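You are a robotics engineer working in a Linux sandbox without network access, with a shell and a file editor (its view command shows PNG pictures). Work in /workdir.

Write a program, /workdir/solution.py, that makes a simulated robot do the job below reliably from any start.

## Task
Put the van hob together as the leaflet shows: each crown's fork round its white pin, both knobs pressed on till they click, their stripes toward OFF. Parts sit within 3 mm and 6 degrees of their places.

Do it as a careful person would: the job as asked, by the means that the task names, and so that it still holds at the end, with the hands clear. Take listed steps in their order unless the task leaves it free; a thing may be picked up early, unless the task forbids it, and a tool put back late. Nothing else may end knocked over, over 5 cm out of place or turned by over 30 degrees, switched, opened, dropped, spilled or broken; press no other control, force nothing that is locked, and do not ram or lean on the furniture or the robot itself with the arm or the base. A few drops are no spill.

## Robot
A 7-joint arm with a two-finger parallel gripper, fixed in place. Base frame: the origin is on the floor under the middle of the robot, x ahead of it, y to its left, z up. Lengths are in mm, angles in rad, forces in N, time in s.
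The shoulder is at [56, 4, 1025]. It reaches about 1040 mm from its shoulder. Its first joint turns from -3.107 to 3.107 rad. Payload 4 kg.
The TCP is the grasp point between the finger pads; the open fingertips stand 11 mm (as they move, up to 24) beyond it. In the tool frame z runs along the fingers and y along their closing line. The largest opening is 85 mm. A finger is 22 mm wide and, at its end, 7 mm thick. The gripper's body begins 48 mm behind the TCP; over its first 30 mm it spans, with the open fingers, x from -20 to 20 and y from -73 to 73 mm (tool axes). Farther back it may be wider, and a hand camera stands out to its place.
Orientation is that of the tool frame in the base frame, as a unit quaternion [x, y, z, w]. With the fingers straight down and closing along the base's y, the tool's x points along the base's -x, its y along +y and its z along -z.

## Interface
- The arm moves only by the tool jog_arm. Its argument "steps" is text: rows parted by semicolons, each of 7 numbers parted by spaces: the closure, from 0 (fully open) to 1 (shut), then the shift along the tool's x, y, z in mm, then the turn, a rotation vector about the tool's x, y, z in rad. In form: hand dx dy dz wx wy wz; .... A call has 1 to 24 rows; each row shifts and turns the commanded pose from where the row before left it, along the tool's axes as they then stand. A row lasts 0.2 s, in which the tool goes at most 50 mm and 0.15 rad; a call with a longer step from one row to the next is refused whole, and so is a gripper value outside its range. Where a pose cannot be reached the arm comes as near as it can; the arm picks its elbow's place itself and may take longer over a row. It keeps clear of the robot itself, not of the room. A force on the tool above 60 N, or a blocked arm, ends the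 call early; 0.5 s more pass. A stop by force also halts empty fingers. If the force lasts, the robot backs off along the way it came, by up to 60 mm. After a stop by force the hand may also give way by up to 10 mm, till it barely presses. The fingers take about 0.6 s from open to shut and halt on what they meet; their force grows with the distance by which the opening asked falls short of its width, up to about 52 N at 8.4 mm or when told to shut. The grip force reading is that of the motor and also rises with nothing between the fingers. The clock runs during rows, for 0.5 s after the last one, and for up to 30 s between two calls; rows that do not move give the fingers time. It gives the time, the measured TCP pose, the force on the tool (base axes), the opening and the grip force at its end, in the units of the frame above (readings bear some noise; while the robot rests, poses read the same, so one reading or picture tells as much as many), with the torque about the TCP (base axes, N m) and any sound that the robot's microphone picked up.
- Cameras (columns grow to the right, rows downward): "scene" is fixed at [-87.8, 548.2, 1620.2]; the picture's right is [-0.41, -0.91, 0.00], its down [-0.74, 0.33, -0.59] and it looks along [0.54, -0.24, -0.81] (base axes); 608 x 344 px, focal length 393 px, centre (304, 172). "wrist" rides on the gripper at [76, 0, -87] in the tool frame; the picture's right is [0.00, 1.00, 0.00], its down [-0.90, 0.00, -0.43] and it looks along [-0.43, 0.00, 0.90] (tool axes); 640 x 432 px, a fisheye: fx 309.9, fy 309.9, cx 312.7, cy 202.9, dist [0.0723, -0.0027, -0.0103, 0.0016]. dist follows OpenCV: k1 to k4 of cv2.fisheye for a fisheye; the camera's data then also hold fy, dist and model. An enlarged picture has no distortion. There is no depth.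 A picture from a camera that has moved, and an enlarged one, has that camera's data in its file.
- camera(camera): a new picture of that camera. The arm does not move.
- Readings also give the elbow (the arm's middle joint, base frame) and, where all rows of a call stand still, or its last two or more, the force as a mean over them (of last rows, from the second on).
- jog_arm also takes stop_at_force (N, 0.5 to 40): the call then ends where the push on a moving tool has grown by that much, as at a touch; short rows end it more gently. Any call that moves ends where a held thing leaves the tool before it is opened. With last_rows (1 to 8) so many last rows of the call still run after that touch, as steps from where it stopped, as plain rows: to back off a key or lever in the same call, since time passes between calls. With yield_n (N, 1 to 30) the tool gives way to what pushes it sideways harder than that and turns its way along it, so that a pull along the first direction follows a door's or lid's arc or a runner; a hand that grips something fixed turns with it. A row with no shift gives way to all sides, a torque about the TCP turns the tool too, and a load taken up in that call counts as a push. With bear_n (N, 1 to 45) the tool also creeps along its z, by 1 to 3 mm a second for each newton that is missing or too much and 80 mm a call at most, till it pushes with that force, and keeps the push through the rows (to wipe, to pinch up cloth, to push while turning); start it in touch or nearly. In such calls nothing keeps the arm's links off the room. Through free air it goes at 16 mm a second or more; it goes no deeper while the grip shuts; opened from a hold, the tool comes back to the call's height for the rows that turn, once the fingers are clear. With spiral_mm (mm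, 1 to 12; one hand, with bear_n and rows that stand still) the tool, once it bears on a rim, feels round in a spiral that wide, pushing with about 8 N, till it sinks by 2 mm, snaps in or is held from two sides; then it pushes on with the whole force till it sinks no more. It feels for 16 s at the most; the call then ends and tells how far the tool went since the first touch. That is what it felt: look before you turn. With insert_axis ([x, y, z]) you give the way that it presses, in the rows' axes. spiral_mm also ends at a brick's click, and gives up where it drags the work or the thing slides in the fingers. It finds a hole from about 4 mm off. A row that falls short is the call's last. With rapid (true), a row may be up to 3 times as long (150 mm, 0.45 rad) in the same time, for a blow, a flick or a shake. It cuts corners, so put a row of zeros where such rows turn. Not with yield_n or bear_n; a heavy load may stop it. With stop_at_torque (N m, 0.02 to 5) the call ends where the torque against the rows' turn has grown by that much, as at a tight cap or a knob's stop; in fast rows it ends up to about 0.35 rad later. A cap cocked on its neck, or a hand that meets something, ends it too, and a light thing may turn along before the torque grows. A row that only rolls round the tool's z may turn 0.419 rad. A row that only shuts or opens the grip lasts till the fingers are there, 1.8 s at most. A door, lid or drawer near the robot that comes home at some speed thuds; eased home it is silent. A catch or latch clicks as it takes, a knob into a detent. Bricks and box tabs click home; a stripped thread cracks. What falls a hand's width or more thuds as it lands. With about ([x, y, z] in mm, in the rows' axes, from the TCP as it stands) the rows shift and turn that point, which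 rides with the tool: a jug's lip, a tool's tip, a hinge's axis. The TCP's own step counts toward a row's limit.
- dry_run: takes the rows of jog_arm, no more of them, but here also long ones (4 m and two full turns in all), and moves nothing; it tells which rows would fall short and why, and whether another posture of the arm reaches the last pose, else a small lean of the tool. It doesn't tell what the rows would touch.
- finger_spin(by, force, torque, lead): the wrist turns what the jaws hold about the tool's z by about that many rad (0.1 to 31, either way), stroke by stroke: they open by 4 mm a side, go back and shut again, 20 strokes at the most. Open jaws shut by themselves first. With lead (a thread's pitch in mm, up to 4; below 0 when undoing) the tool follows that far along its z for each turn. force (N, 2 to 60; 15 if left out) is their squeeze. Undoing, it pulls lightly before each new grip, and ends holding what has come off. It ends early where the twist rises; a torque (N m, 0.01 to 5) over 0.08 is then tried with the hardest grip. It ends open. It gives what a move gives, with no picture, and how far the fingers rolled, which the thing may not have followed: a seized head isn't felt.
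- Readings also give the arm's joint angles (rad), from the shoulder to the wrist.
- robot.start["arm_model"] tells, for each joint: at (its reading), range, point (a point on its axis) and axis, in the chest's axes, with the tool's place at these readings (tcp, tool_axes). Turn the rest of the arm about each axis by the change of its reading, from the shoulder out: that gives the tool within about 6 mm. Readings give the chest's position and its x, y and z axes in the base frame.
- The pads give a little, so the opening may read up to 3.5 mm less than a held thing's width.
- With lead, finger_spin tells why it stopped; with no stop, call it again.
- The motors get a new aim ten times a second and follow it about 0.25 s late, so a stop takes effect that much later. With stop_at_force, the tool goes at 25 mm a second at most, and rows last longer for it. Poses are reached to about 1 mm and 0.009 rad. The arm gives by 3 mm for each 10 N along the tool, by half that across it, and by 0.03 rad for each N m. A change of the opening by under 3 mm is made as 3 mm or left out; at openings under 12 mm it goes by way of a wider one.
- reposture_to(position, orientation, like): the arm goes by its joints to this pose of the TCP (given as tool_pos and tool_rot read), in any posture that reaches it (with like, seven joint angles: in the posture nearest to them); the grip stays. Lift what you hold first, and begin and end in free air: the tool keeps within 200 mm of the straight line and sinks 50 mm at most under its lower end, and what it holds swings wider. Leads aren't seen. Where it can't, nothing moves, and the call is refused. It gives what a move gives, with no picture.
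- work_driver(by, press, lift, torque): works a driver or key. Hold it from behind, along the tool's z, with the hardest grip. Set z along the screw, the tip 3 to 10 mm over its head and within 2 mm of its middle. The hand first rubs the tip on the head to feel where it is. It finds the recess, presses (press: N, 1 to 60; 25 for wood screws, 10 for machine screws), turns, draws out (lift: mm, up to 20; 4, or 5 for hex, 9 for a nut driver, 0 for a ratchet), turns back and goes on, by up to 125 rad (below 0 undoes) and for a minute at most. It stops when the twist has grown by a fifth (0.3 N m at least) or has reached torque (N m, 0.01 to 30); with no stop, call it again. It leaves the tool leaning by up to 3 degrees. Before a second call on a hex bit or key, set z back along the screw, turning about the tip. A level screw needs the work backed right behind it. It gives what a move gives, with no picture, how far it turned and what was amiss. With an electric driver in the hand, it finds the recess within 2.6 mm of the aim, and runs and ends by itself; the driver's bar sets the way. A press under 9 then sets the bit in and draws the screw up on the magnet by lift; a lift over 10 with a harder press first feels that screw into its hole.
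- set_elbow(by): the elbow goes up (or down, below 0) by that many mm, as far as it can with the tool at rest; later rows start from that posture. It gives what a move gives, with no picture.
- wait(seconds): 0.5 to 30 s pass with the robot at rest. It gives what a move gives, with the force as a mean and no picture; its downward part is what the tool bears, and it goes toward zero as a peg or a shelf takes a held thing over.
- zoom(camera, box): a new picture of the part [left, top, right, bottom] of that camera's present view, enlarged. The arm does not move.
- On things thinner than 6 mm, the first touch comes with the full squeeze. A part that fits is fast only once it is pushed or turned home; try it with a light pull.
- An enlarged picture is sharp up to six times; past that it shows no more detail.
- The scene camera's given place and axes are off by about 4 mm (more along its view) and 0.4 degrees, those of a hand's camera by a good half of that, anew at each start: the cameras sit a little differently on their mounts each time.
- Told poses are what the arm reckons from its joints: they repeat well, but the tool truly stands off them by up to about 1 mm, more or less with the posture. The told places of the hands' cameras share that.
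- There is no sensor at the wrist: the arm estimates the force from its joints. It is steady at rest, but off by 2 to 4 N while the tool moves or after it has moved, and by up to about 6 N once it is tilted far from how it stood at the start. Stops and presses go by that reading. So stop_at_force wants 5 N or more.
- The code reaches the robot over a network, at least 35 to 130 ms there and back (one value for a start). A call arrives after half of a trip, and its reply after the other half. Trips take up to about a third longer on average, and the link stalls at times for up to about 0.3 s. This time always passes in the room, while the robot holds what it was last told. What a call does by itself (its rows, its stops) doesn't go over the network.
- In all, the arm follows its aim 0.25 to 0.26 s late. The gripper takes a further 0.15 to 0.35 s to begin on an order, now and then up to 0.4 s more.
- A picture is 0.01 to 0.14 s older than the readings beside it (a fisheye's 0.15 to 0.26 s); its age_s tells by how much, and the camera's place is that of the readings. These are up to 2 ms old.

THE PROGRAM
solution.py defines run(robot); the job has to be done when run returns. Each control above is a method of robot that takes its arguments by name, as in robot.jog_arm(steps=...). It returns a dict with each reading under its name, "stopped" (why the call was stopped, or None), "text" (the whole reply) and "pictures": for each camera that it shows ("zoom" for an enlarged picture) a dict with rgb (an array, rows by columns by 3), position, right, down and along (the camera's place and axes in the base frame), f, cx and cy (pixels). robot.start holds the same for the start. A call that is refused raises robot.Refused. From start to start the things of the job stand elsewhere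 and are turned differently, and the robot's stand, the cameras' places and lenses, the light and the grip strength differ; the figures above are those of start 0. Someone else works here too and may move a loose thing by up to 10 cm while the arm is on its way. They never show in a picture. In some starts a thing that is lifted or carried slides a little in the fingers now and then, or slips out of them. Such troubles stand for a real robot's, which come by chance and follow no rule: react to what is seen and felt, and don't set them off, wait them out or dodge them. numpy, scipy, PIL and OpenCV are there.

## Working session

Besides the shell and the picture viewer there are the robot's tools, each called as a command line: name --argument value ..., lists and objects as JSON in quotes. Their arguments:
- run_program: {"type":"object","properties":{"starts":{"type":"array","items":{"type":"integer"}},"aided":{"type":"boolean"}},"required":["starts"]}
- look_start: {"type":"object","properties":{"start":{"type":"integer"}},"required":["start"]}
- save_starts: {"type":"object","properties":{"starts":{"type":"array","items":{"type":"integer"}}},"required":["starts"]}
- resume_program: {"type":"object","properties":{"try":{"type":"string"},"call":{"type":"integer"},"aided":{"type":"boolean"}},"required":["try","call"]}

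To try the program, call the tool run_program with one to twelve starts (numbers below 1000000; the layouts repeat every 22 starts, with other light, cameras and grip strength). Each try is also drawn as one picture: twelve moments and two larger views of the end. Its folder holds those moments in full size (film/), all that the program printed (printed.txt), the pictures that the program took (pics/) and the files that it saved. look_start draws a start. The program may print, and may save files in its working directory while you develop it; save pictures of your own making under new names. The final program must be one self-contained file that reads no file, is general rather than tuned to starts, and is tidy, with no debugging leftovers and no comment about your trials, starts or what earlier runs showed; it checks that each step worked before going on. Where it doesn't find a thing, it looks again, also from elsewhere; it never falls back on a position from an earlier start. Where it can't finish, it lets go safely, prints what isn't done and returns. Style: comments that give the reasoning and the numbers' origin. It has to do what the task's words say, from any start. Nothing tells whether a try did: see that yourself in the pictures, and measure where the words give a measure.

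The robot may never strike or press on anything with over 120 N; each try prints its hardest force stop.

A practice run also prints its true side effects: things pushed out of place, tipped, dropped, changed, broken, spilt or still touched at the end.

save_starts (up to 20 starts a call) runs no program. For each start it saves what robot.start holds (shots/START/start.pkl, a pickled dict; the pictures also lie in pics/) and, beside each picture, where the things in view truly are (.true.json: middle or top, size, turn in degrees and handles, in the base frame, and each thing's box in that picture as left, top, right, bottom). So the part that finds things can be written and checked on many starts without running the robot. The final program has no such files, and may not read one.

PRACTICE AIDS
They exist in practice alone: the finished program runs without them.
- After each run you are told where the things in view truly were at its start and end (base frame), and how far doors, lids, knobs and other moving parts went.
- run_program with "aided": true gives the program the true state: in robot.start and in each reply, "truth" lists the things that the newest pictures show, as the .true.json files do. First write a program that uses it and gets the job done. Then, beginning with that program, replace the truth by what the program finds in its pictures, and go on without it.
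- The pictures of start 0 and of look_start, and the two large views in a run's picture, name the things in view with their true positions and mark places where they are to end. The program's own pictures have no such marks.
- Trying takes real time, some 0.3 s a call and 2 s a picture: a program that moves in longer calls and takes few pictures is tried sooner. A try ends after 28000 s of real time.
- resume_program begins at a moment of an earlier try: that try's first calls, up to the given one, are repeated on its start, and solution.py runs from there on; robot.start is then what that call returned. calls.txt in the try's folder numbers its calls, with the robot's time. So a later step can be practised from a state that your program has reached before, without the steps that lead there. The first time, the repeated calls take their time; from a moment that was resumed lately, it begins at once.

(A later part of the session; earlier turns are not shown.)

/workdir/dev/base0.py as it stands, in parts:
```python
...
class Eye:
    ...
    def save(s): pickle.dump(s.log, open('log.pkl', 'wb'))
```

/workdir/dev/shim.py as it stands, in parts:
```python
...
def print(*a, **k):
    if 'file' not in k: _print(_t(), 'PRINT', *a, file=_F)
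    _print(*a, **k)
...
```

run_program --starts '[20,21,29,31,32,33,34,35,36,37,38,39]' --aided false

```text
start 20: the program ran to its end; ended at 584 s after 383 calls; force stops 0; side effects: none; picture: runs/024_start20/film.png
truly, at the start (base frame, mm): large burner crown middle [650.0, -108.0, 750.0], turned 31.0 degrees; large burner lid middle [220.0, 324.0, 747.0], turned 15.0 degrees; small burner crown middle [255.0, 477.0, 750.0], turned -123.0 degrees; small burner lid middle [480.0, 64.0, 747.0], turned -146.0 degrees; pan support middle [406.0, 569.0, 764.0], turned 68.0 degrees; pan support middle [797.0, 21.0, 764.0], turned 110.0 degrees; hob knob middle [355.0, 417.0, 753.0], turned -169.0 degrees; hob knob middle [391.0, 169.0, 753.0], turned -39.0 degrees; terminal thumb nut middle [133.0, 574.0, 751.0], turned -45.0 degrees; terminal thumb nut middle [175.0, 617.0, 751.0], turned -45.0 degrees; terminal thumb nut middle [93.0, 614.0, 751.0], turned -45.0 degrees; terminal thumb nut middle [218.0, 659.0, 751.0], turned -45.0 degrees; terminal thumb nut middle [136.0, 656.0, 751.0], turned -45.0 degrees; terminal thumb nut middle [178.0, 699.0, 751.0], turned -45.0 degrees; copper cell link middle [35.0, 672.0, 746.0], turned -49.0 degrees; copper cell link middle [78.0, 714.0, 746.0], turned -44.0 degrees
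truly, at the end (base frame, mm): large burner crown middle [485.0, 343.0, 793.0], turned -45.0 degrees; large burner lid middle [489.0, 348.0, 804.0], turned -75.0 degrees; small burner crown middle [611.0, 215.0, 793.0], turned -44.0 degrees; small burner lid middle [616.0, 219.0, 804.0], turned 139.0 degrees; pan support middle [488.0, 347.0, 798.0], turned 135.0 degrees; pan support middle [616.0, 219.0, 798.0], turned -135.0 degrees; hob knob middle [452.0, 240.0, 797.0], turned -45.0 degrees; hob knob middle [508.0, 183.0, 797.0], turned -45.0 degrees; van hob middle [534.0, 265.0, 771.0], turned -45.0 degrees
The hob is together.

start 21: the program ran to its end; ended at 601 s after 391 calls; force stops 0; side effects: none; picture: runs/024_start21/film.png
truly, at the start (base frame, mm): large burner crown middle [682.0, 38.0, 750.0], turned 144.0 degrees; large burner lid middle [243.0, 465.0, 747.0], turned -24.0 degrees; small burner crown middle [329.0, 337.0, 750.0], turned -147.0 degrees; small burner lid middle [827.0, 20.0, 747.0], turned 74.0 degrees; pan support middle [354.0, 617.0, 764.0], turned -96.0 degrees; pan support middle [910.0, 155.0, 764.0], turned -2.0 degrees; hob knob middle [433.0, 290.0, 753.0], turned 66.0 degrees; hob knob middle [593.0, 84.0, 753.0], turned 26.0 degrees; van hob middle [605.0, 336.0, 771.0], turned -45.0 degrees
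truly, at the end (base frame, mm): large burner crown middle [555.0, 414.0, 793.0], turned -46.0 degrees; large burner lid middle [559.0, 417.0, 804.0], turned -114.0 degrees; small burner crown middle [682.0, 286.0, 793.0], turned -46.0 degrees; small burner lid middle [686.0, 290.0, 804.0], turned 104.0 degrees; pan support middle [559.0, 418.0, 798.0], turned -135.0 degrees; pan support middle [687.0, 291.0, 798.0], turned 45.0 degrees; hob knob middle [579.0, 254.0, 797.0], turned -45.0 degrees; hob knob middle [523.0, 311.0, 797.0], turned -45.0 degrees; van hob middle [605.0, 336.0, 771.0], turned -45.0 degrees
The hob is together.

start 29: the program ran to its end; ended at 666 s after 409 calls; force stops 0; side effects: none; picture: runs/024_start29/film.png
truly, at the start (base frame, mm): large burner crown middle [639.0, 18.0, 750.0], turned 33.0 degrees; large burner lid middle [464.0, 214.0, 747.0], turned -135.0 degrees; small burner crown middle [580.0, 100.0, 750.0], turned -58.0 degrees; small burner lid middle [752.0, -21.0, 747.0], turned -77.0 degrees; pan support middle [434.0, 585.0, 764.0], turned -125.0 degrees; pan support middle [978.0, 194.0, 764.0], turned -109.0 degrees; hob knob middle [376.0, 368.0, 753.0], turned -31.0 degrees; hob knob middle [770.0, 99.0, 753.0], turned 7.0 degrees; terminal thumb nut middle [239.0, 610.0, 751.0], turned -45.0 degrees; terminal thumb nut middle [199.0, 649.0, 751.0], turned -45.0 degrees; terminal thumb nut middle [281.0, 652.0, 751.0], turned -45.0 degrees; terminal thumb nut middle [242.0, 692.0, 751.0], turned -45.0 degrees; copper cell link middle [141.0, 707.0, 746.0], turned -49.0 degrees; terminal thumb nut middle [324.0, 694.0, 751.0], turned -45.0 degrees; terminal thumb nut middle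 [284.0, 734.0, 751.0], turned -45.0 degrees; copper cell link middle [184.0, 750.0, 746.0], turned -44.0 degrees
truly, at the end (base frame, mm): large burner crown middle [590.0, 378.0, 793.0], turned -44.0 degrees; large burner lid middle [594.0, 382.0, 804.0], turned 150.0 degrees; small burner crown middle [717.0, 251.0, 793.0], turned -44.0 degrees; small burner lid middle [721.0, 255.0, 804.0], turned -62.0 degrees; pan support middle [594.0, 382.0, 798.0], turned -135.0 degrees; pan support middle [721.0, 255.0, 798.0], turned -45.0 degrees; hob knob middle [558.0, 275.0, 797.0], turned -45.0 degrees; hob knob middle [614.0, 219.0, 797.0], turned -45.0 degrees; van hob middle [640.0, 301.0, 771.0], turned -45.0 degrees
Trying again: the pan support is not where it was.
The hob is together.

start 31: the program ran to its end; ended at 642 s after 401 calls; force stops 0; side effects: none; picture: runs/024_start31/film.png
truly, at the start (base frame, mm): large burner crown middle [670.0, -32.0, 750.0], turned 146.0 degrees; large burner lid middle [221.0, 441.0, 747.0], turned 170.0 degrees; small burner crown middle [456.0, 189.0, 750.0], turned -47.0 degrees; small burner lid middle [768.0, -126.0, 747.0], turned 40.0 degrees; pan support middle [390.0, 588.0, 764.0], turned -103.0 degrees; pan support middle [840.0, 18.0, 764.0], turned -140.0 degrees; hob knob middle [302.0, 351.0, 753.0], turned 53.0 degrees; hob knob middle [588.0, 63.0, 753.0], turned 42.0 degrees; van hob middle [605.0, 265.0, 771.0], turned -45.0 degrees; hob leaflet middle [814.0, 453.0, 873.0], turned -38.0 degrees
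truly, at the end (base frame, mm): large burner crown middle [555.0, 343.0, 793.0], turned -46.0 degrees; large burner lid middle [559.0, 347.0, 804.0], turned -160.0 degrees; small burner crown middle [682.0, 215.0, 793.0], turned -45.0 degrees; small burner lid middle [686.0, 219.0, 804.0], turned 71.0 degrees; pan support middle [559.0, 347.0, 798.0], turned -135.0 degrees; pan support middle [686.0, 220.0, 798.0], turned -135.0 degrees; hob knob middle [579.0, 183.0, 797.0], turned -45.0 degrees; hob knob middle [523.0, 240.0, 797.0], turned -44.0 degrees; van hob middle [605.0, 265.0, 771.0], turned -45.0 degrees
Trying again: the small crown is not where it was.
The hob is together.

start 32: the program ran to its end; ended at 631 s after 390 calls; force stops 0; side effects: none; picture: runs/024_start32/film.png
truly, at the start (base frame, mm): large burner crown middle [718.0, -52.0, 750.0], turned -22.0 degrees; large burner lid middle [278.0, 329.0, 747.0], turned 111.0 degrees; small burner crown middle [512.0, 129.0, 750.0], turned 71.0 degrees; small burner lid middle [825.0, -141.0, 747.0], turned -110.0 degrees; pan support middle [466.0, 498.0, 764.0], turned 173.0 degrees; pan support middle [863.0, 19.0, 764.0], turned 166.0 degrees; hob knob middle [435.0, 178.0, 753.0], turned 126.0 degrees; hob knob middle [614.0, 35.0, 753.0], turned -19.0 degrees; terminal thumb nut middle [239.0, 539.0, 751.0], turned -45.0 degrees; terminal thumb nut middle [199.0, 578.0, 751.0], turned -45.0 degrees; terminal thumb nut middle [281.0, 581.0, 751.0], turned -45.0 degrees; terminal thumb nut middle [242.0, 621.0, 751.0], turned -45.0 degrees; terminal thumb nut middle [324.0, 624.0, 751.0], turned -45.0 degrees; copper cell link middle [141.0, 636.0,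 746.0], turned -49.0 degrees; terminal thumb nut middle [284.0, 663.0, 751.0], turned -45.0 degrees; copper cell link middle [184.0, 679.0, 746.0], turned -44.0 degrees
truly, at the end (base frame, mm): large burner crown middle [590.0, 307.0, 793.0], turned -44.0 degrees; large burner lid middle [594.0, 311.0, 804.0], turned -8.0 degrees; small burner crown middle [717.0, 180.0, 793.0], turned -44.0 degrees; small burner lid middle [721.0, 184.0, 804.0], turned -80.0 degrees; pan support middle [721.0, 184.0, 798.0], turned 135.0 degrees; pan support middle [593.0, 311.0, 798.0], turned 135.0 degrees; hob knob middle [558.0, 204.0, 797.0], turned -45.0 degrees; hob knob middle [614.0, 148.0, 797.0], turned -45.0 degrees; van hob middle [640.0, 230.0, 771.0], turned -45.0 degrees
The hob is together.

start 33: the program ran to its end; ended at 685 s after 417 calls; force stops 0; side effects: none; picture: runs/024_start33/film.png
truly, at the start (base frame, mm): large burner crown middle [676.0, -33.0, 750.0], turned -62.0 degrees; large burner lid middle [402.0, 241.0, 747.0], turned 125.0 degrees; small burner crown middle [336.0, 476.0, 750.0], turned -86.0 degrees; small burner lid middle [886.0, 17.0, 747.0], turned 60.0 degrees; pan support middle [449.0, 609.0, 764.0], turned 93.0 degrees; pan support middle [988.0, 136.0, 764.0], turned 179.0 degrees; hob knob middle [485.0, 143.0, 753.0], turned -124.0 degrees; hob knob middle [602.0, 22.0, 753.0], turned -49.0 degrees; van hob middle [605.0, 265.0, 771.0], turned -45.0 degrees
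truly, at the end (base frame, mm): large burner crown middle [555.0, 342.0, 793.0], turned -44.0 degrees; large burner lid middle [559.0, 346.0, 804.0], turned 124.0 degrees; small burner crown middle [682.0, 215.0, 793.0], turned -44.0 degrees; small burner lid middle [686.0, 219.0, 804.0], turned 119.0 degrees; pan support middle [558.0, 346.0, 798.0], turned 45.0 degrees; pan support middle [686.0, 219.0, 798.0], turned -134.0 degrees; hob knob middle [579.0, 183.0, 797.0], turned -45.0 degrees; hob knob middle [523.0, 240.0, 797.0], turned -45.0 degrees; van hob middle [605.0, 265.0, 771.0], turned -45.0 degrees
Trying again: the large crown is not where it was.
The hob is together.

start 34: the program ran to its end; ended at 701 s after 424 calls; force stops 0; side effects: none; picture: runs/024_start34/film.png
truly, at the start (base frame, mm): large burner crown middle [731.0, -58.0, 750.0], turned -174.0 degrees; large burner lid middle [259.0, 452.0, 747.0], turned -10.0 degrees; small burner crown middle [140.0, 441.0, 750.0], turned -111.0 degrees; small burner lid middle [790.0, 14.0, 747.0], turned 3.0 degrees; pan support middle [363.0, 616.0, 764.0], turned -50.0 degrees; pan support middle [853.0, 165.0, 764.0], turned 106.0 degrees; hob knob middle [194.0, 350.0, 753.0], turned -139.0 degrees; hob knob middle [408.0, 125.0, 753.0], turned 144.0 degrees; van hob middle [534.0, 265.0, 771.0], turned -45.0 degrees; hob leaflet middle [749.0, 528.0, 873.0], turned -44.0 degrees
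truly, at the end (base frame, mm): large burner crown middle [485.0, 343.0, 793.0], turned -46.0 degrees; large burner lid middle [488.0, 347.0, 804.0], turned 64.0 degrees; small burner crown middle [612.0, 215.0, 793.0], turned -44.0 degrees; small burner lid middle [616.0, 219.0, 804.0], turned 18.0 degrees; pan support middle [488.0, 347.0, 798.0], turned -45.0 degrees; pan support middle [616.0, 220.0, 798.0], turned -135.0 degrees; hob knob middle [508.0, 183.0, 797.0], turned -45.0 degrees; hob knob middle [452.0, 240.0, 797.0], turned -45.0 degrees; van hob middle [534.0, 265.0, 771.0], turned -45.0 degrees
Trying again: the arm stopped: stopped in row 7: the held thing left the tool; the commanded pose is now the measured one.
The hob is together.

start 35: the program ran to its end; ended at 677 s after 402 calls; force stops 0; side effects: none; picture: runs/024_start35/film.png
truly, at the start (base frame, mm): large burner crown middle [716.0, -58.0, 750.0], turned 139.0 degrees; large burner lid middle [181.0, 424.0, 747.0], turned -120.0 degrees; small burner crown middle [279.0, 249.0, 750.0], turned 11.0 degrees; small burner lid middle [690.0, 64.0, 747.0], turned 70.0 degrees; pan support middle [358.0, 516.0, 764.0], turned 100.0 degrees; pan support middle [855.0, 115.0, 764.0], turned 144.0 degrees; hob knob middle [278.0, 386.0, 753.0], turned -67.0 degrees; hob knob middle [547.0, -17.0, 753.0], turned -67.0 degrees; van hob middle [534.0, 265.0, 771.0], turned -45.0 degrees
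truly, at the end (base frame, mm): large burner crown middle [484.0, 343.0, 793.0], turned -46.0 degrees; large burner lid middle [488.0, 346.0, 804.0], turned 166.0 degrees; small burner crown middle [611.0, 216.0, 793.0], turned -44.0 degrees; small burner lid middle [615.0, 219.0, 804.0], turned 115.0 degrees; pan support middle [488.0, 347.0, 798.0], turned 45.0 degrees; pan support middle [616.0, 220.0, 798.0], turned -135.0 degrees; hob knob middle [508.0, 183.0, 797.0], turned -45.0 degrees; hob knob middle [452.0, 240.0, 797.0], turned -45.0 degrees; van hob middle [534.0, 265.0, 771.0], turned -45.0 degrees
Trying again: the knob is not where it was.
The hob is together.

start 36: the program ran to its end; ended at 624 s after 379 calls; force stops 0; side effects: none; picture: runs/024_start36/film.png
truly, at the start (base frame, mm): large burner crown middle [783.0, 111.0, 750.0], turned 16.0 degrees; large burner lid middle [211.0, 446.0, 747.0], turned -106.0 degrees; small burner crown middle [354.0, 289.0, 750.0], turned 66.0 degrees; small burner lid middle [691.0, -23.0, 747.0], turned -116.0 degrees; pan support middle [343.0, 617.0, 764.0], turned -46.0 degrees; pan support middle [910.0, 169.0, 764.0], turned -133.0 degrees; hob knob middle [346.0, 425.0, 753.0], turned -111.0 degrees; hob knob middle [786.0, -36.0, 753.0], turned 82.0 degrees
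truly, at the end (base frame, mm): large burner crown middle [519.0, 378.0, 793.0], turned -44.0 degrees; large burner lid middle [523.0, 382.0, 804.0], turned -61.0 degrees; small burner crown middle [647.0, 251.0, 793.0], turned -45.0 degrees; small burner lid middle [651.0, 255.0, 804.0], turned -102.0 degrees; pan support middle [523.0, 382.0, 798.0], turned -135.0 degrees; pan support middle [651.0, 255.0, 798.0], turned -45.0 degrees; hob knob middle [544.0, 219.0, 797.0], turned -45.0 degrees; hob knob middle [487.0, 275.0, 797.0], turned -45.0 degrees; van hob middle [569.0, 301.0, 771.0], turned -45.0 degrees
The hob is together.

start 37: the program ran to its end; ended at 655 s after 404 calls; force stops 0; side effects: none; picture: runs/024_start37/film.png
truly, at the start (base frame, mm): large burner crown middle [651.0, -18.0, 750.0], turned 15.0 degrees; large burner lid middle [112.0, 549.0, 747.0], turned 11.0 degrees; small burner crown middle [249.0, 389.0, 750.0], turned -15.0 degrees; small burner lid middle [526.0, 19.0, 747.0], turned 149.0 degrees; pan support middle [358.0, 613.0, 764.0], turned 65.0 degrees; pan support middle [780.0, 136.0, 764.0], turned 124.0 degrees; hob knob middle [360.0, 257.0, 753.0], turned 147.0 degrees; hob knob middle [428.0, 198.0, 753.0], turned -154.0 degrees; van hob middle [534.0, 336.0, 771.0], turned -45.0 degrees
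truly, at the end (base frame, mm): large burner crown middle [484.0, 414.0, 793.0], turned -45.0 degrees; large burner lid middle [489.0, 418.0, 804.0], turned -79.0 degrees; small burner crown middle [611.0, 286.0, 793.0], turned -44.0 degrees; small burner lid middle [614.0, 289.0, 804.0], turned 104.0 degrees; pan support middle [615.0, 291.0, 798.0], turned 45.0 degrees; pan support middle [489.0, 418.0, 798.0], turned 135.0 degrees; hob knob middle [452.0, 311.0, 797.0], turned -45.0 degrees; hob knob middle [508.0, 254.0, 797.0], turned -45.0 degrees; van hob middle [534.0, 336.0, 771.0], turned -45.0 degrees
Trying again: the large crown is not where it was.
The hob is together.

start 38: the program ran to its end; ended at 626 s after 381 calls; force stops 0; side effects: none; picture: runs/024_start38/film.png
truly, at the start (base frame, mm): large burner crown middle [595.0, 91.0, 750.0], turned -36.0 degrees; large burner lid middle [318.0, 423.0, 747.0], turned 5.0 degrees; small burner crown middle [265.0, 511.0, 750.0], turned 134.0 degrees; small burner lid middle [782.0, -97.0, 747.0], turned 15.0 degrees; pan support middle [410.0, 587.0, 764.0], turned 103.0 degrees; pan support middle [869.0, 132.0, 764.0], turned -98.0 degrees; hob knob middle [534.0, 180.0, 753.0], turned 178.0 degrees; hob knob middle [363.0, 319.0, 753.0], turned 94.0 degrees
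truly, at the end (base frame, mm): large burner crown middle [555.0, 414.0, 793.0], turned -44.0 degrees; large burner lid middle [560.0, 418.0, 804.0], turned 65.0 degrees; small burner crown middle [682.0, 286.0, 793.0], turned -46.0 degrees; small burner lid middle [686.0, 290.0, 804.0], turned 60.0 degrees; pan support middle [559.0, 418.0, 798.0], turned 45.0 degrees; pan support middle [686.0, 290.0, 798.0], turned -135.0 degrees; hob knob middle [523.0, 311.0, 797.0], turned -45.0 degrees; hob knob middle [579.0, 254.0, 797.0], turned -45.0 degrees; van hob middle [605.0, 336.0, 771.0], turned -45.0 degrees
The hob is together.

start 39: the program ran to its end; ended at 710 s after 403 calls; force stops 0; side effects: none; picture: runs/024_start39/film.png
truly, at the start (base frame, mm): large burner crown middle [678.0, 117.0, 750.0], turned 111.0 degrees; large burner lid middle [125.0, 484.0, 747.0], turned -159.0 degrees; small burner crown middle [247.0, 483.0, 750.0], turned -111.0 degrees; small burner lid middle [784.0, 69.0, 747.0], turned 107.0 degrees; pan support middle [368.0, 662.0, 764.0], turned 68.0 degrees; pan support middle [839.0, 224.0, 764.0], turned -112.0 degrees; hob knob middle [353.0, 238.0, 753.0], turned 152.0 degrees; hob knob middle [650.0, 24.0, 753.0], turned -33.0 degrees; van hob middle [534.0, 336.0, 771.0], turned -45.0 degrees; terminal thumb nut middle [133.0, 645.0, 751.0], turned -45.0 degrees; terminal thumb nut middle [175.0, 687.0, 751.0], turned -45.0 degrees
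truly, at the end (base frame, mm): large burner crown middle [484.0, 414.0, 793.0], turned -46.0 degrees; large burner lid middle [488.0, 417.0, 804.0], turned -128.0 degrees; small burner crown middle [612.0, 286.0, 793.0], turned -44.0 degrees; small burner lid middle [616.0, 290.0, 804.0], turned 137.0 degrees; pan support middle [616.0, 290.0, 798.0], turned 45.0 degrees; pan support middle [487.0, 418.0, 798.0], turned -135.0 degrees; hob knob middle [452.0, 311.0, 797.0], turned -45.0 degrees; hob knob middle [508.0, 254.0, 797.0], turned -45.0 degrees; van hob middle [534.0, 336.0, 771.0], turned -45.0 degrees
Trying again: the large crown is not where it was.
The hob is together.
```

View /workdir/runs/024_start34/film.png

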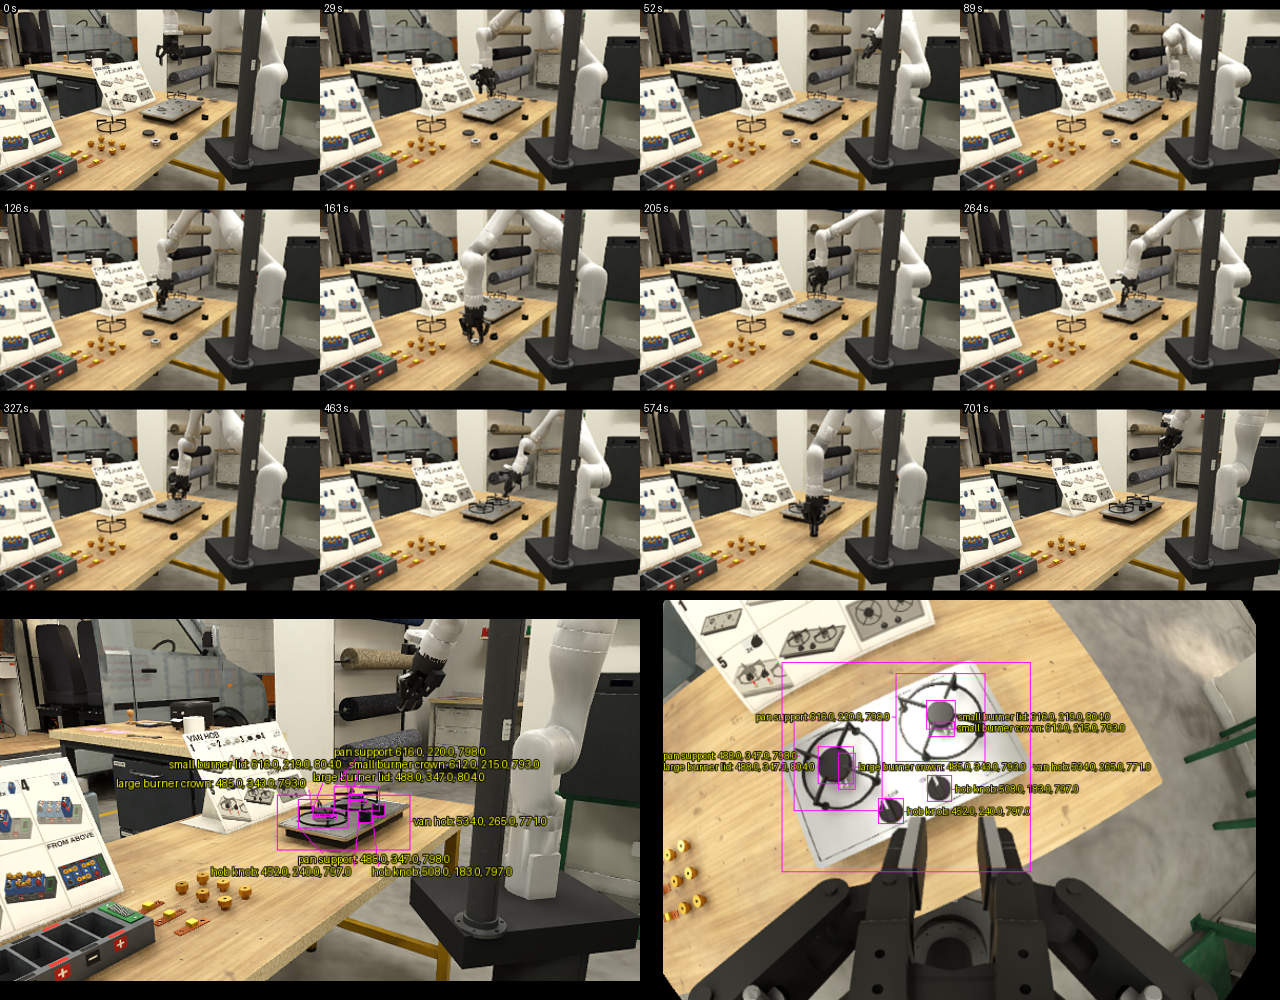

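```bash
cd /workdir && ls runs/024_start34 runs/024_start34/film && grep -n -i "stop\|left the\|thud\|heard" runs/024_start34/calls.txt | cut -c1-260 | head -30; echo; head -c 1200 runs/024_start34/calls.txt; echo; cat runs/024_start34/printed.txt | cut -c1-300
```

```text
runs/024_start34:
calls.txt
film
film.png
pics
printed.txt
solution.py

runs/024_start34/film:
00_0s.png
01_29s.png
02_52s.png
03_89s.png
04_126s.png
05_161s.png
06_205s.png
07_264s.png
08_327s.png
09_463s.png
10_574s.png
11_701s.png

1 1.2 s jog_arm
2 2.5 s jog_arm
3 10.3 s reposture_to
4 11.4 s wait
5 11.5 s camera
6 12.5 s jog_arm
7 13.5 s jog_arm
8 15.3 s jog_arm
9 16.4 s wait
10 16.5 s camera
11 17.6 s jog_arm
12 18.5 s jog_arm
13 21.1 s reposture_to
14 22.2 s wait
15 22.2 s camera
16 24.5 s jog_arm
17 25.6 s wait
18 25.6 s zoom
19 28.9 s jog_arm
20 30.0 s wait
21 30.0 s zoom
22 33.3 s jog_arm
23 34.4 s wait
24 34.4 s zoom
25 38.6 s jog_arm
26 39.7 s wait
27 39.8 s zoom
28 41.6 s jog_arm
29 43.4 s jog_arm
30 47.1 s reposture_to
31 48.3 s jog_arm
32 51.4 s jog_arm
33 52.5 s wait
34 52.6 s camera
35 54.7 s jog_arm
36 55.8 s wait
37 55.8 s camera
38 58.0 s jog_arm
39 59.1 s wait
40 59.1 s camera
41 62.2 s jog_arm
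42 63.3 s wait
43 63.4 s camera
44 69.1 s jog_arm
45 70.0 s jog_arm
46 71.1 s wait
47 71.2 s camera
48 72.4 s wait
49 72.5 s zoom
50 77.0 s jog_arm
51 78.7 s jog_arm
52 80.3 s jog_arm
53 81.3 s wait
54 81.4 s zoom
55 82.9 s jog_arm
56 84.0 s wait
57 86.0 s jog_arm
58 87.0 s wait
59 88.9 s jog_arm
60 90.0 s wait
61 90.9 s jog_arm
62 92.0 s wait
63 92.1 s zoom
64 93.2 s jog_arm
65 102.1 s jog_arm
66 111.3 s jog_arm
67 116.1 s jog_arm
68 117.1 s jog_arm
69 118.2 s wait
70 118.3 s zoom
71 119.7 s wait
72 
Trying again: the arm stopped: stopped in row 7: the held thing left the tool; the commanded pose is now the measured one.
The hob is together.
```

```bash
cd /workdir && ls runs/024_start34/pics | grep png | tr '\n' ' ' ; echo; python - <<'E'
import numpy as np
# end states as reported: hob, large crown, large lid, small crown, small lid, supports, knobs (x, y, yaw)
D={20:[(534,265),(485,343,-45),(489,348),(611,215,-44),(616,219),(488,347,135),(616,219,-135),(452,240,-45),(508,183,-45)],
21:[(605,336),(555,414,-46),(559,417),(682,286,-46),(686,290),(559,418,-135),(687,291,45),(523,311,-45),(579,254,-45)],
29:[(640,301),(590,378,-44),(594,382),(717,251,-44),(721,255),(594,382,-135),(721,255,-45),(558,275,-45),(614,219,-45)],
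31:[(605,265),(555,343,-46),(559,347),(682,215,-45),(686,219),(559,347,-135),(686,220,-135),(523,240,-44),(579,183,-45)],
32:[(640,230),(590,307,-44),(594,311),(717,180,-44),(721,184),(593,311,135),(721,184,135),(558,204,-45),(614,148,-45)],
33:[(605,265),(555,342,-44),(559,346),(682,215,-44),(686,219),(558,346,45),(686,219,-134),(523,240,-45),(579,183,-45)],
34:[(534,265),(485,343,-46),(488,347),(612,215,-44),(616,219),(488,347,-45),(616,220,-135),(452,240,-45),(508,183,-45)],
35:[(534,265),(484,343,-46),(488,346),(611,216,-44),(615,219),(488,347,45),(616,220,-135),(452,240,-45),(508,183,-45)],
36:[(569,301),(519,378,-44),(523,382),(647,251,-45),(651,255),(523,382,-135),(651,255,-45),(487,275,-45),(544,219,-45)],
37:[(534,336),(484,414,-45),(489,418),(611,286,-44),(614,289),(489,418,135),(615,291,45),(452,311,-45),(508,254,-45)],
38:[(605,336),(555,414,-44),(560,418),(682,286,-46),(686,290),(559,418,45),(686,290,-135),(523,311,-45),(579,254,-45)],
39:[(534,336),(484,414,-46),(488,417),(612,286,-44),(616,290),(487,418,-135),(616,290,45),(452,311,-45),(508,254,-45)]}
c=np.sqrt(.5); R=np.array([[c,c],[-c,c]])
seat=np.array([(-90,19.45),(-90,25),(90,19.45),(90,25),(-90,25),(90,25),(-40,-76),(40,-76)])
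for k,v in D.items():
    e=[np.linalg.norm(np.array(p[:2])-v[0]-R@s) for p,s in zip(v[1:],seat)]
    a=[abs((p[2]+45+45)%90-45) for p in v[1:] if len(p)>2]
    print(k,np.round(e,1),'max turn',max(a))
E
```

```text
000_scene.png 000_wrist.png 006_wrist.png 013_wrist.png 019_wrist.png 022_zoom.png 026_zoom.png 030_zoom.png 034_zoom.png 043_wrist.png 046_wrist.png 050_wrist.png 054_wrist.png 059_wrist.png 061_zoom.png 067_zoom.png 078_zoom.png 088_zoom.png 090_zoom.png 099_zoom.png 108_wrist.png 110_zoom.png 116_zoom.png 126_zoom.png 136_zoom.png 138_zoom.png 147_zoom.png 155_wrist.png 157_zoom.png 162_zoom.png 172_zoom.png 179_zoom.png 181_zoom.png 190_zoom.png 198_wrist.png 200_zoom.png 205_zoom.png 215_zoom.png 222_zoom.png 224_zoom.png 233_zoom.png 240_wrist.png 242_zoom.png 248_zoom.png 257_zoom.png 265_zoom.png 267_zoom.png 276_zoom.png 283_wrist.png 286_zoom.png 291_zoom.png 301_zoom.png 307_zoom.png 309_zoom.png 318_zoom.png 325_wrist.png 327_zoom.png 333_zoom.png 342_zoom.png 347_zoom.png 349_zoom.png 368_zoom.png 376_wrist.png 378_zoom.png 383_zoom.png 392_zoom.png 405_wrist.png 409_zoom.png 414_zoom.png 423_zoom.png 429_zoom.png 431_zoom.png 446_zoom.png 453_zoom.png 456_zoom.png 459_zoom.png 462_zoom.png 465_zoom.png 468_zoom.png 
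20 [1.1 1.9 0.4 0.7 0.7 0.7 0.5 0.5] max turn 1
21 [0.6 0.3 0.4 0.3 0.7 1.2 0.5 0.5] max turn 1
29 [0.4 0.3 0.4 0.3 0.3 0.3 0.5 0.5] max turn 1
31 [0.6 0.7 0.4 0.3 0.7 1.  0.5 0.5] max turn 1
32 [0.4 0.3 0.4 0.3 1.1 0.3 0.5 0.5] max turn 1
33 [0.4 0.3 0.4 0.3 1.1 0.3 0.5 0.5] max turn 1
34 [1.1 0.7 0.6 0.7 0.7 1.2 0.5 0.5] max turn 1
35 [0.6 0.3 1.  0.3 0.7 1.2 0.5 0.5] max turn 1
36 [0.4 0.3 0.6 0.7 0.3 0.7 0.5 0.5] max turn 1
37 [0.6 1.2 0.4 1.7 1.2 1.  0.5 0.5] max turn 1
38 [0.6 1.2 0.4 0.3 0.7 0.3 0.5 0.5] max turn 1
39 [0.6 0.3 0.6 0.7 1.2 0.7 0.5 0.5] max turn 1
```

```bash
cd /workdir && python - <<'E'
from PIL import Image, ImageDraw
names='383_zoom 392_zoom 405_wrist 409_zoom 414_zoom 423_zoom 453_zoom 456_zoom 459_zoom 462_zoom 465_zoom 468_zoom'.split()
W=Image.new('RGB',(4*330,3*330))
for i,n in enumerate(names):
    im=Image.open(f'runs/024_start34/pics/{n}.png').convert('RGB'); im.thumbnail((328,328))
    ImageDraw.Draw(im).text((4,4),n,fill=(255,0,0)); W.paste(im,(i%4*330,i//4*330))
W.save('pics/m34.png')
E
```

```text
(no output)
```

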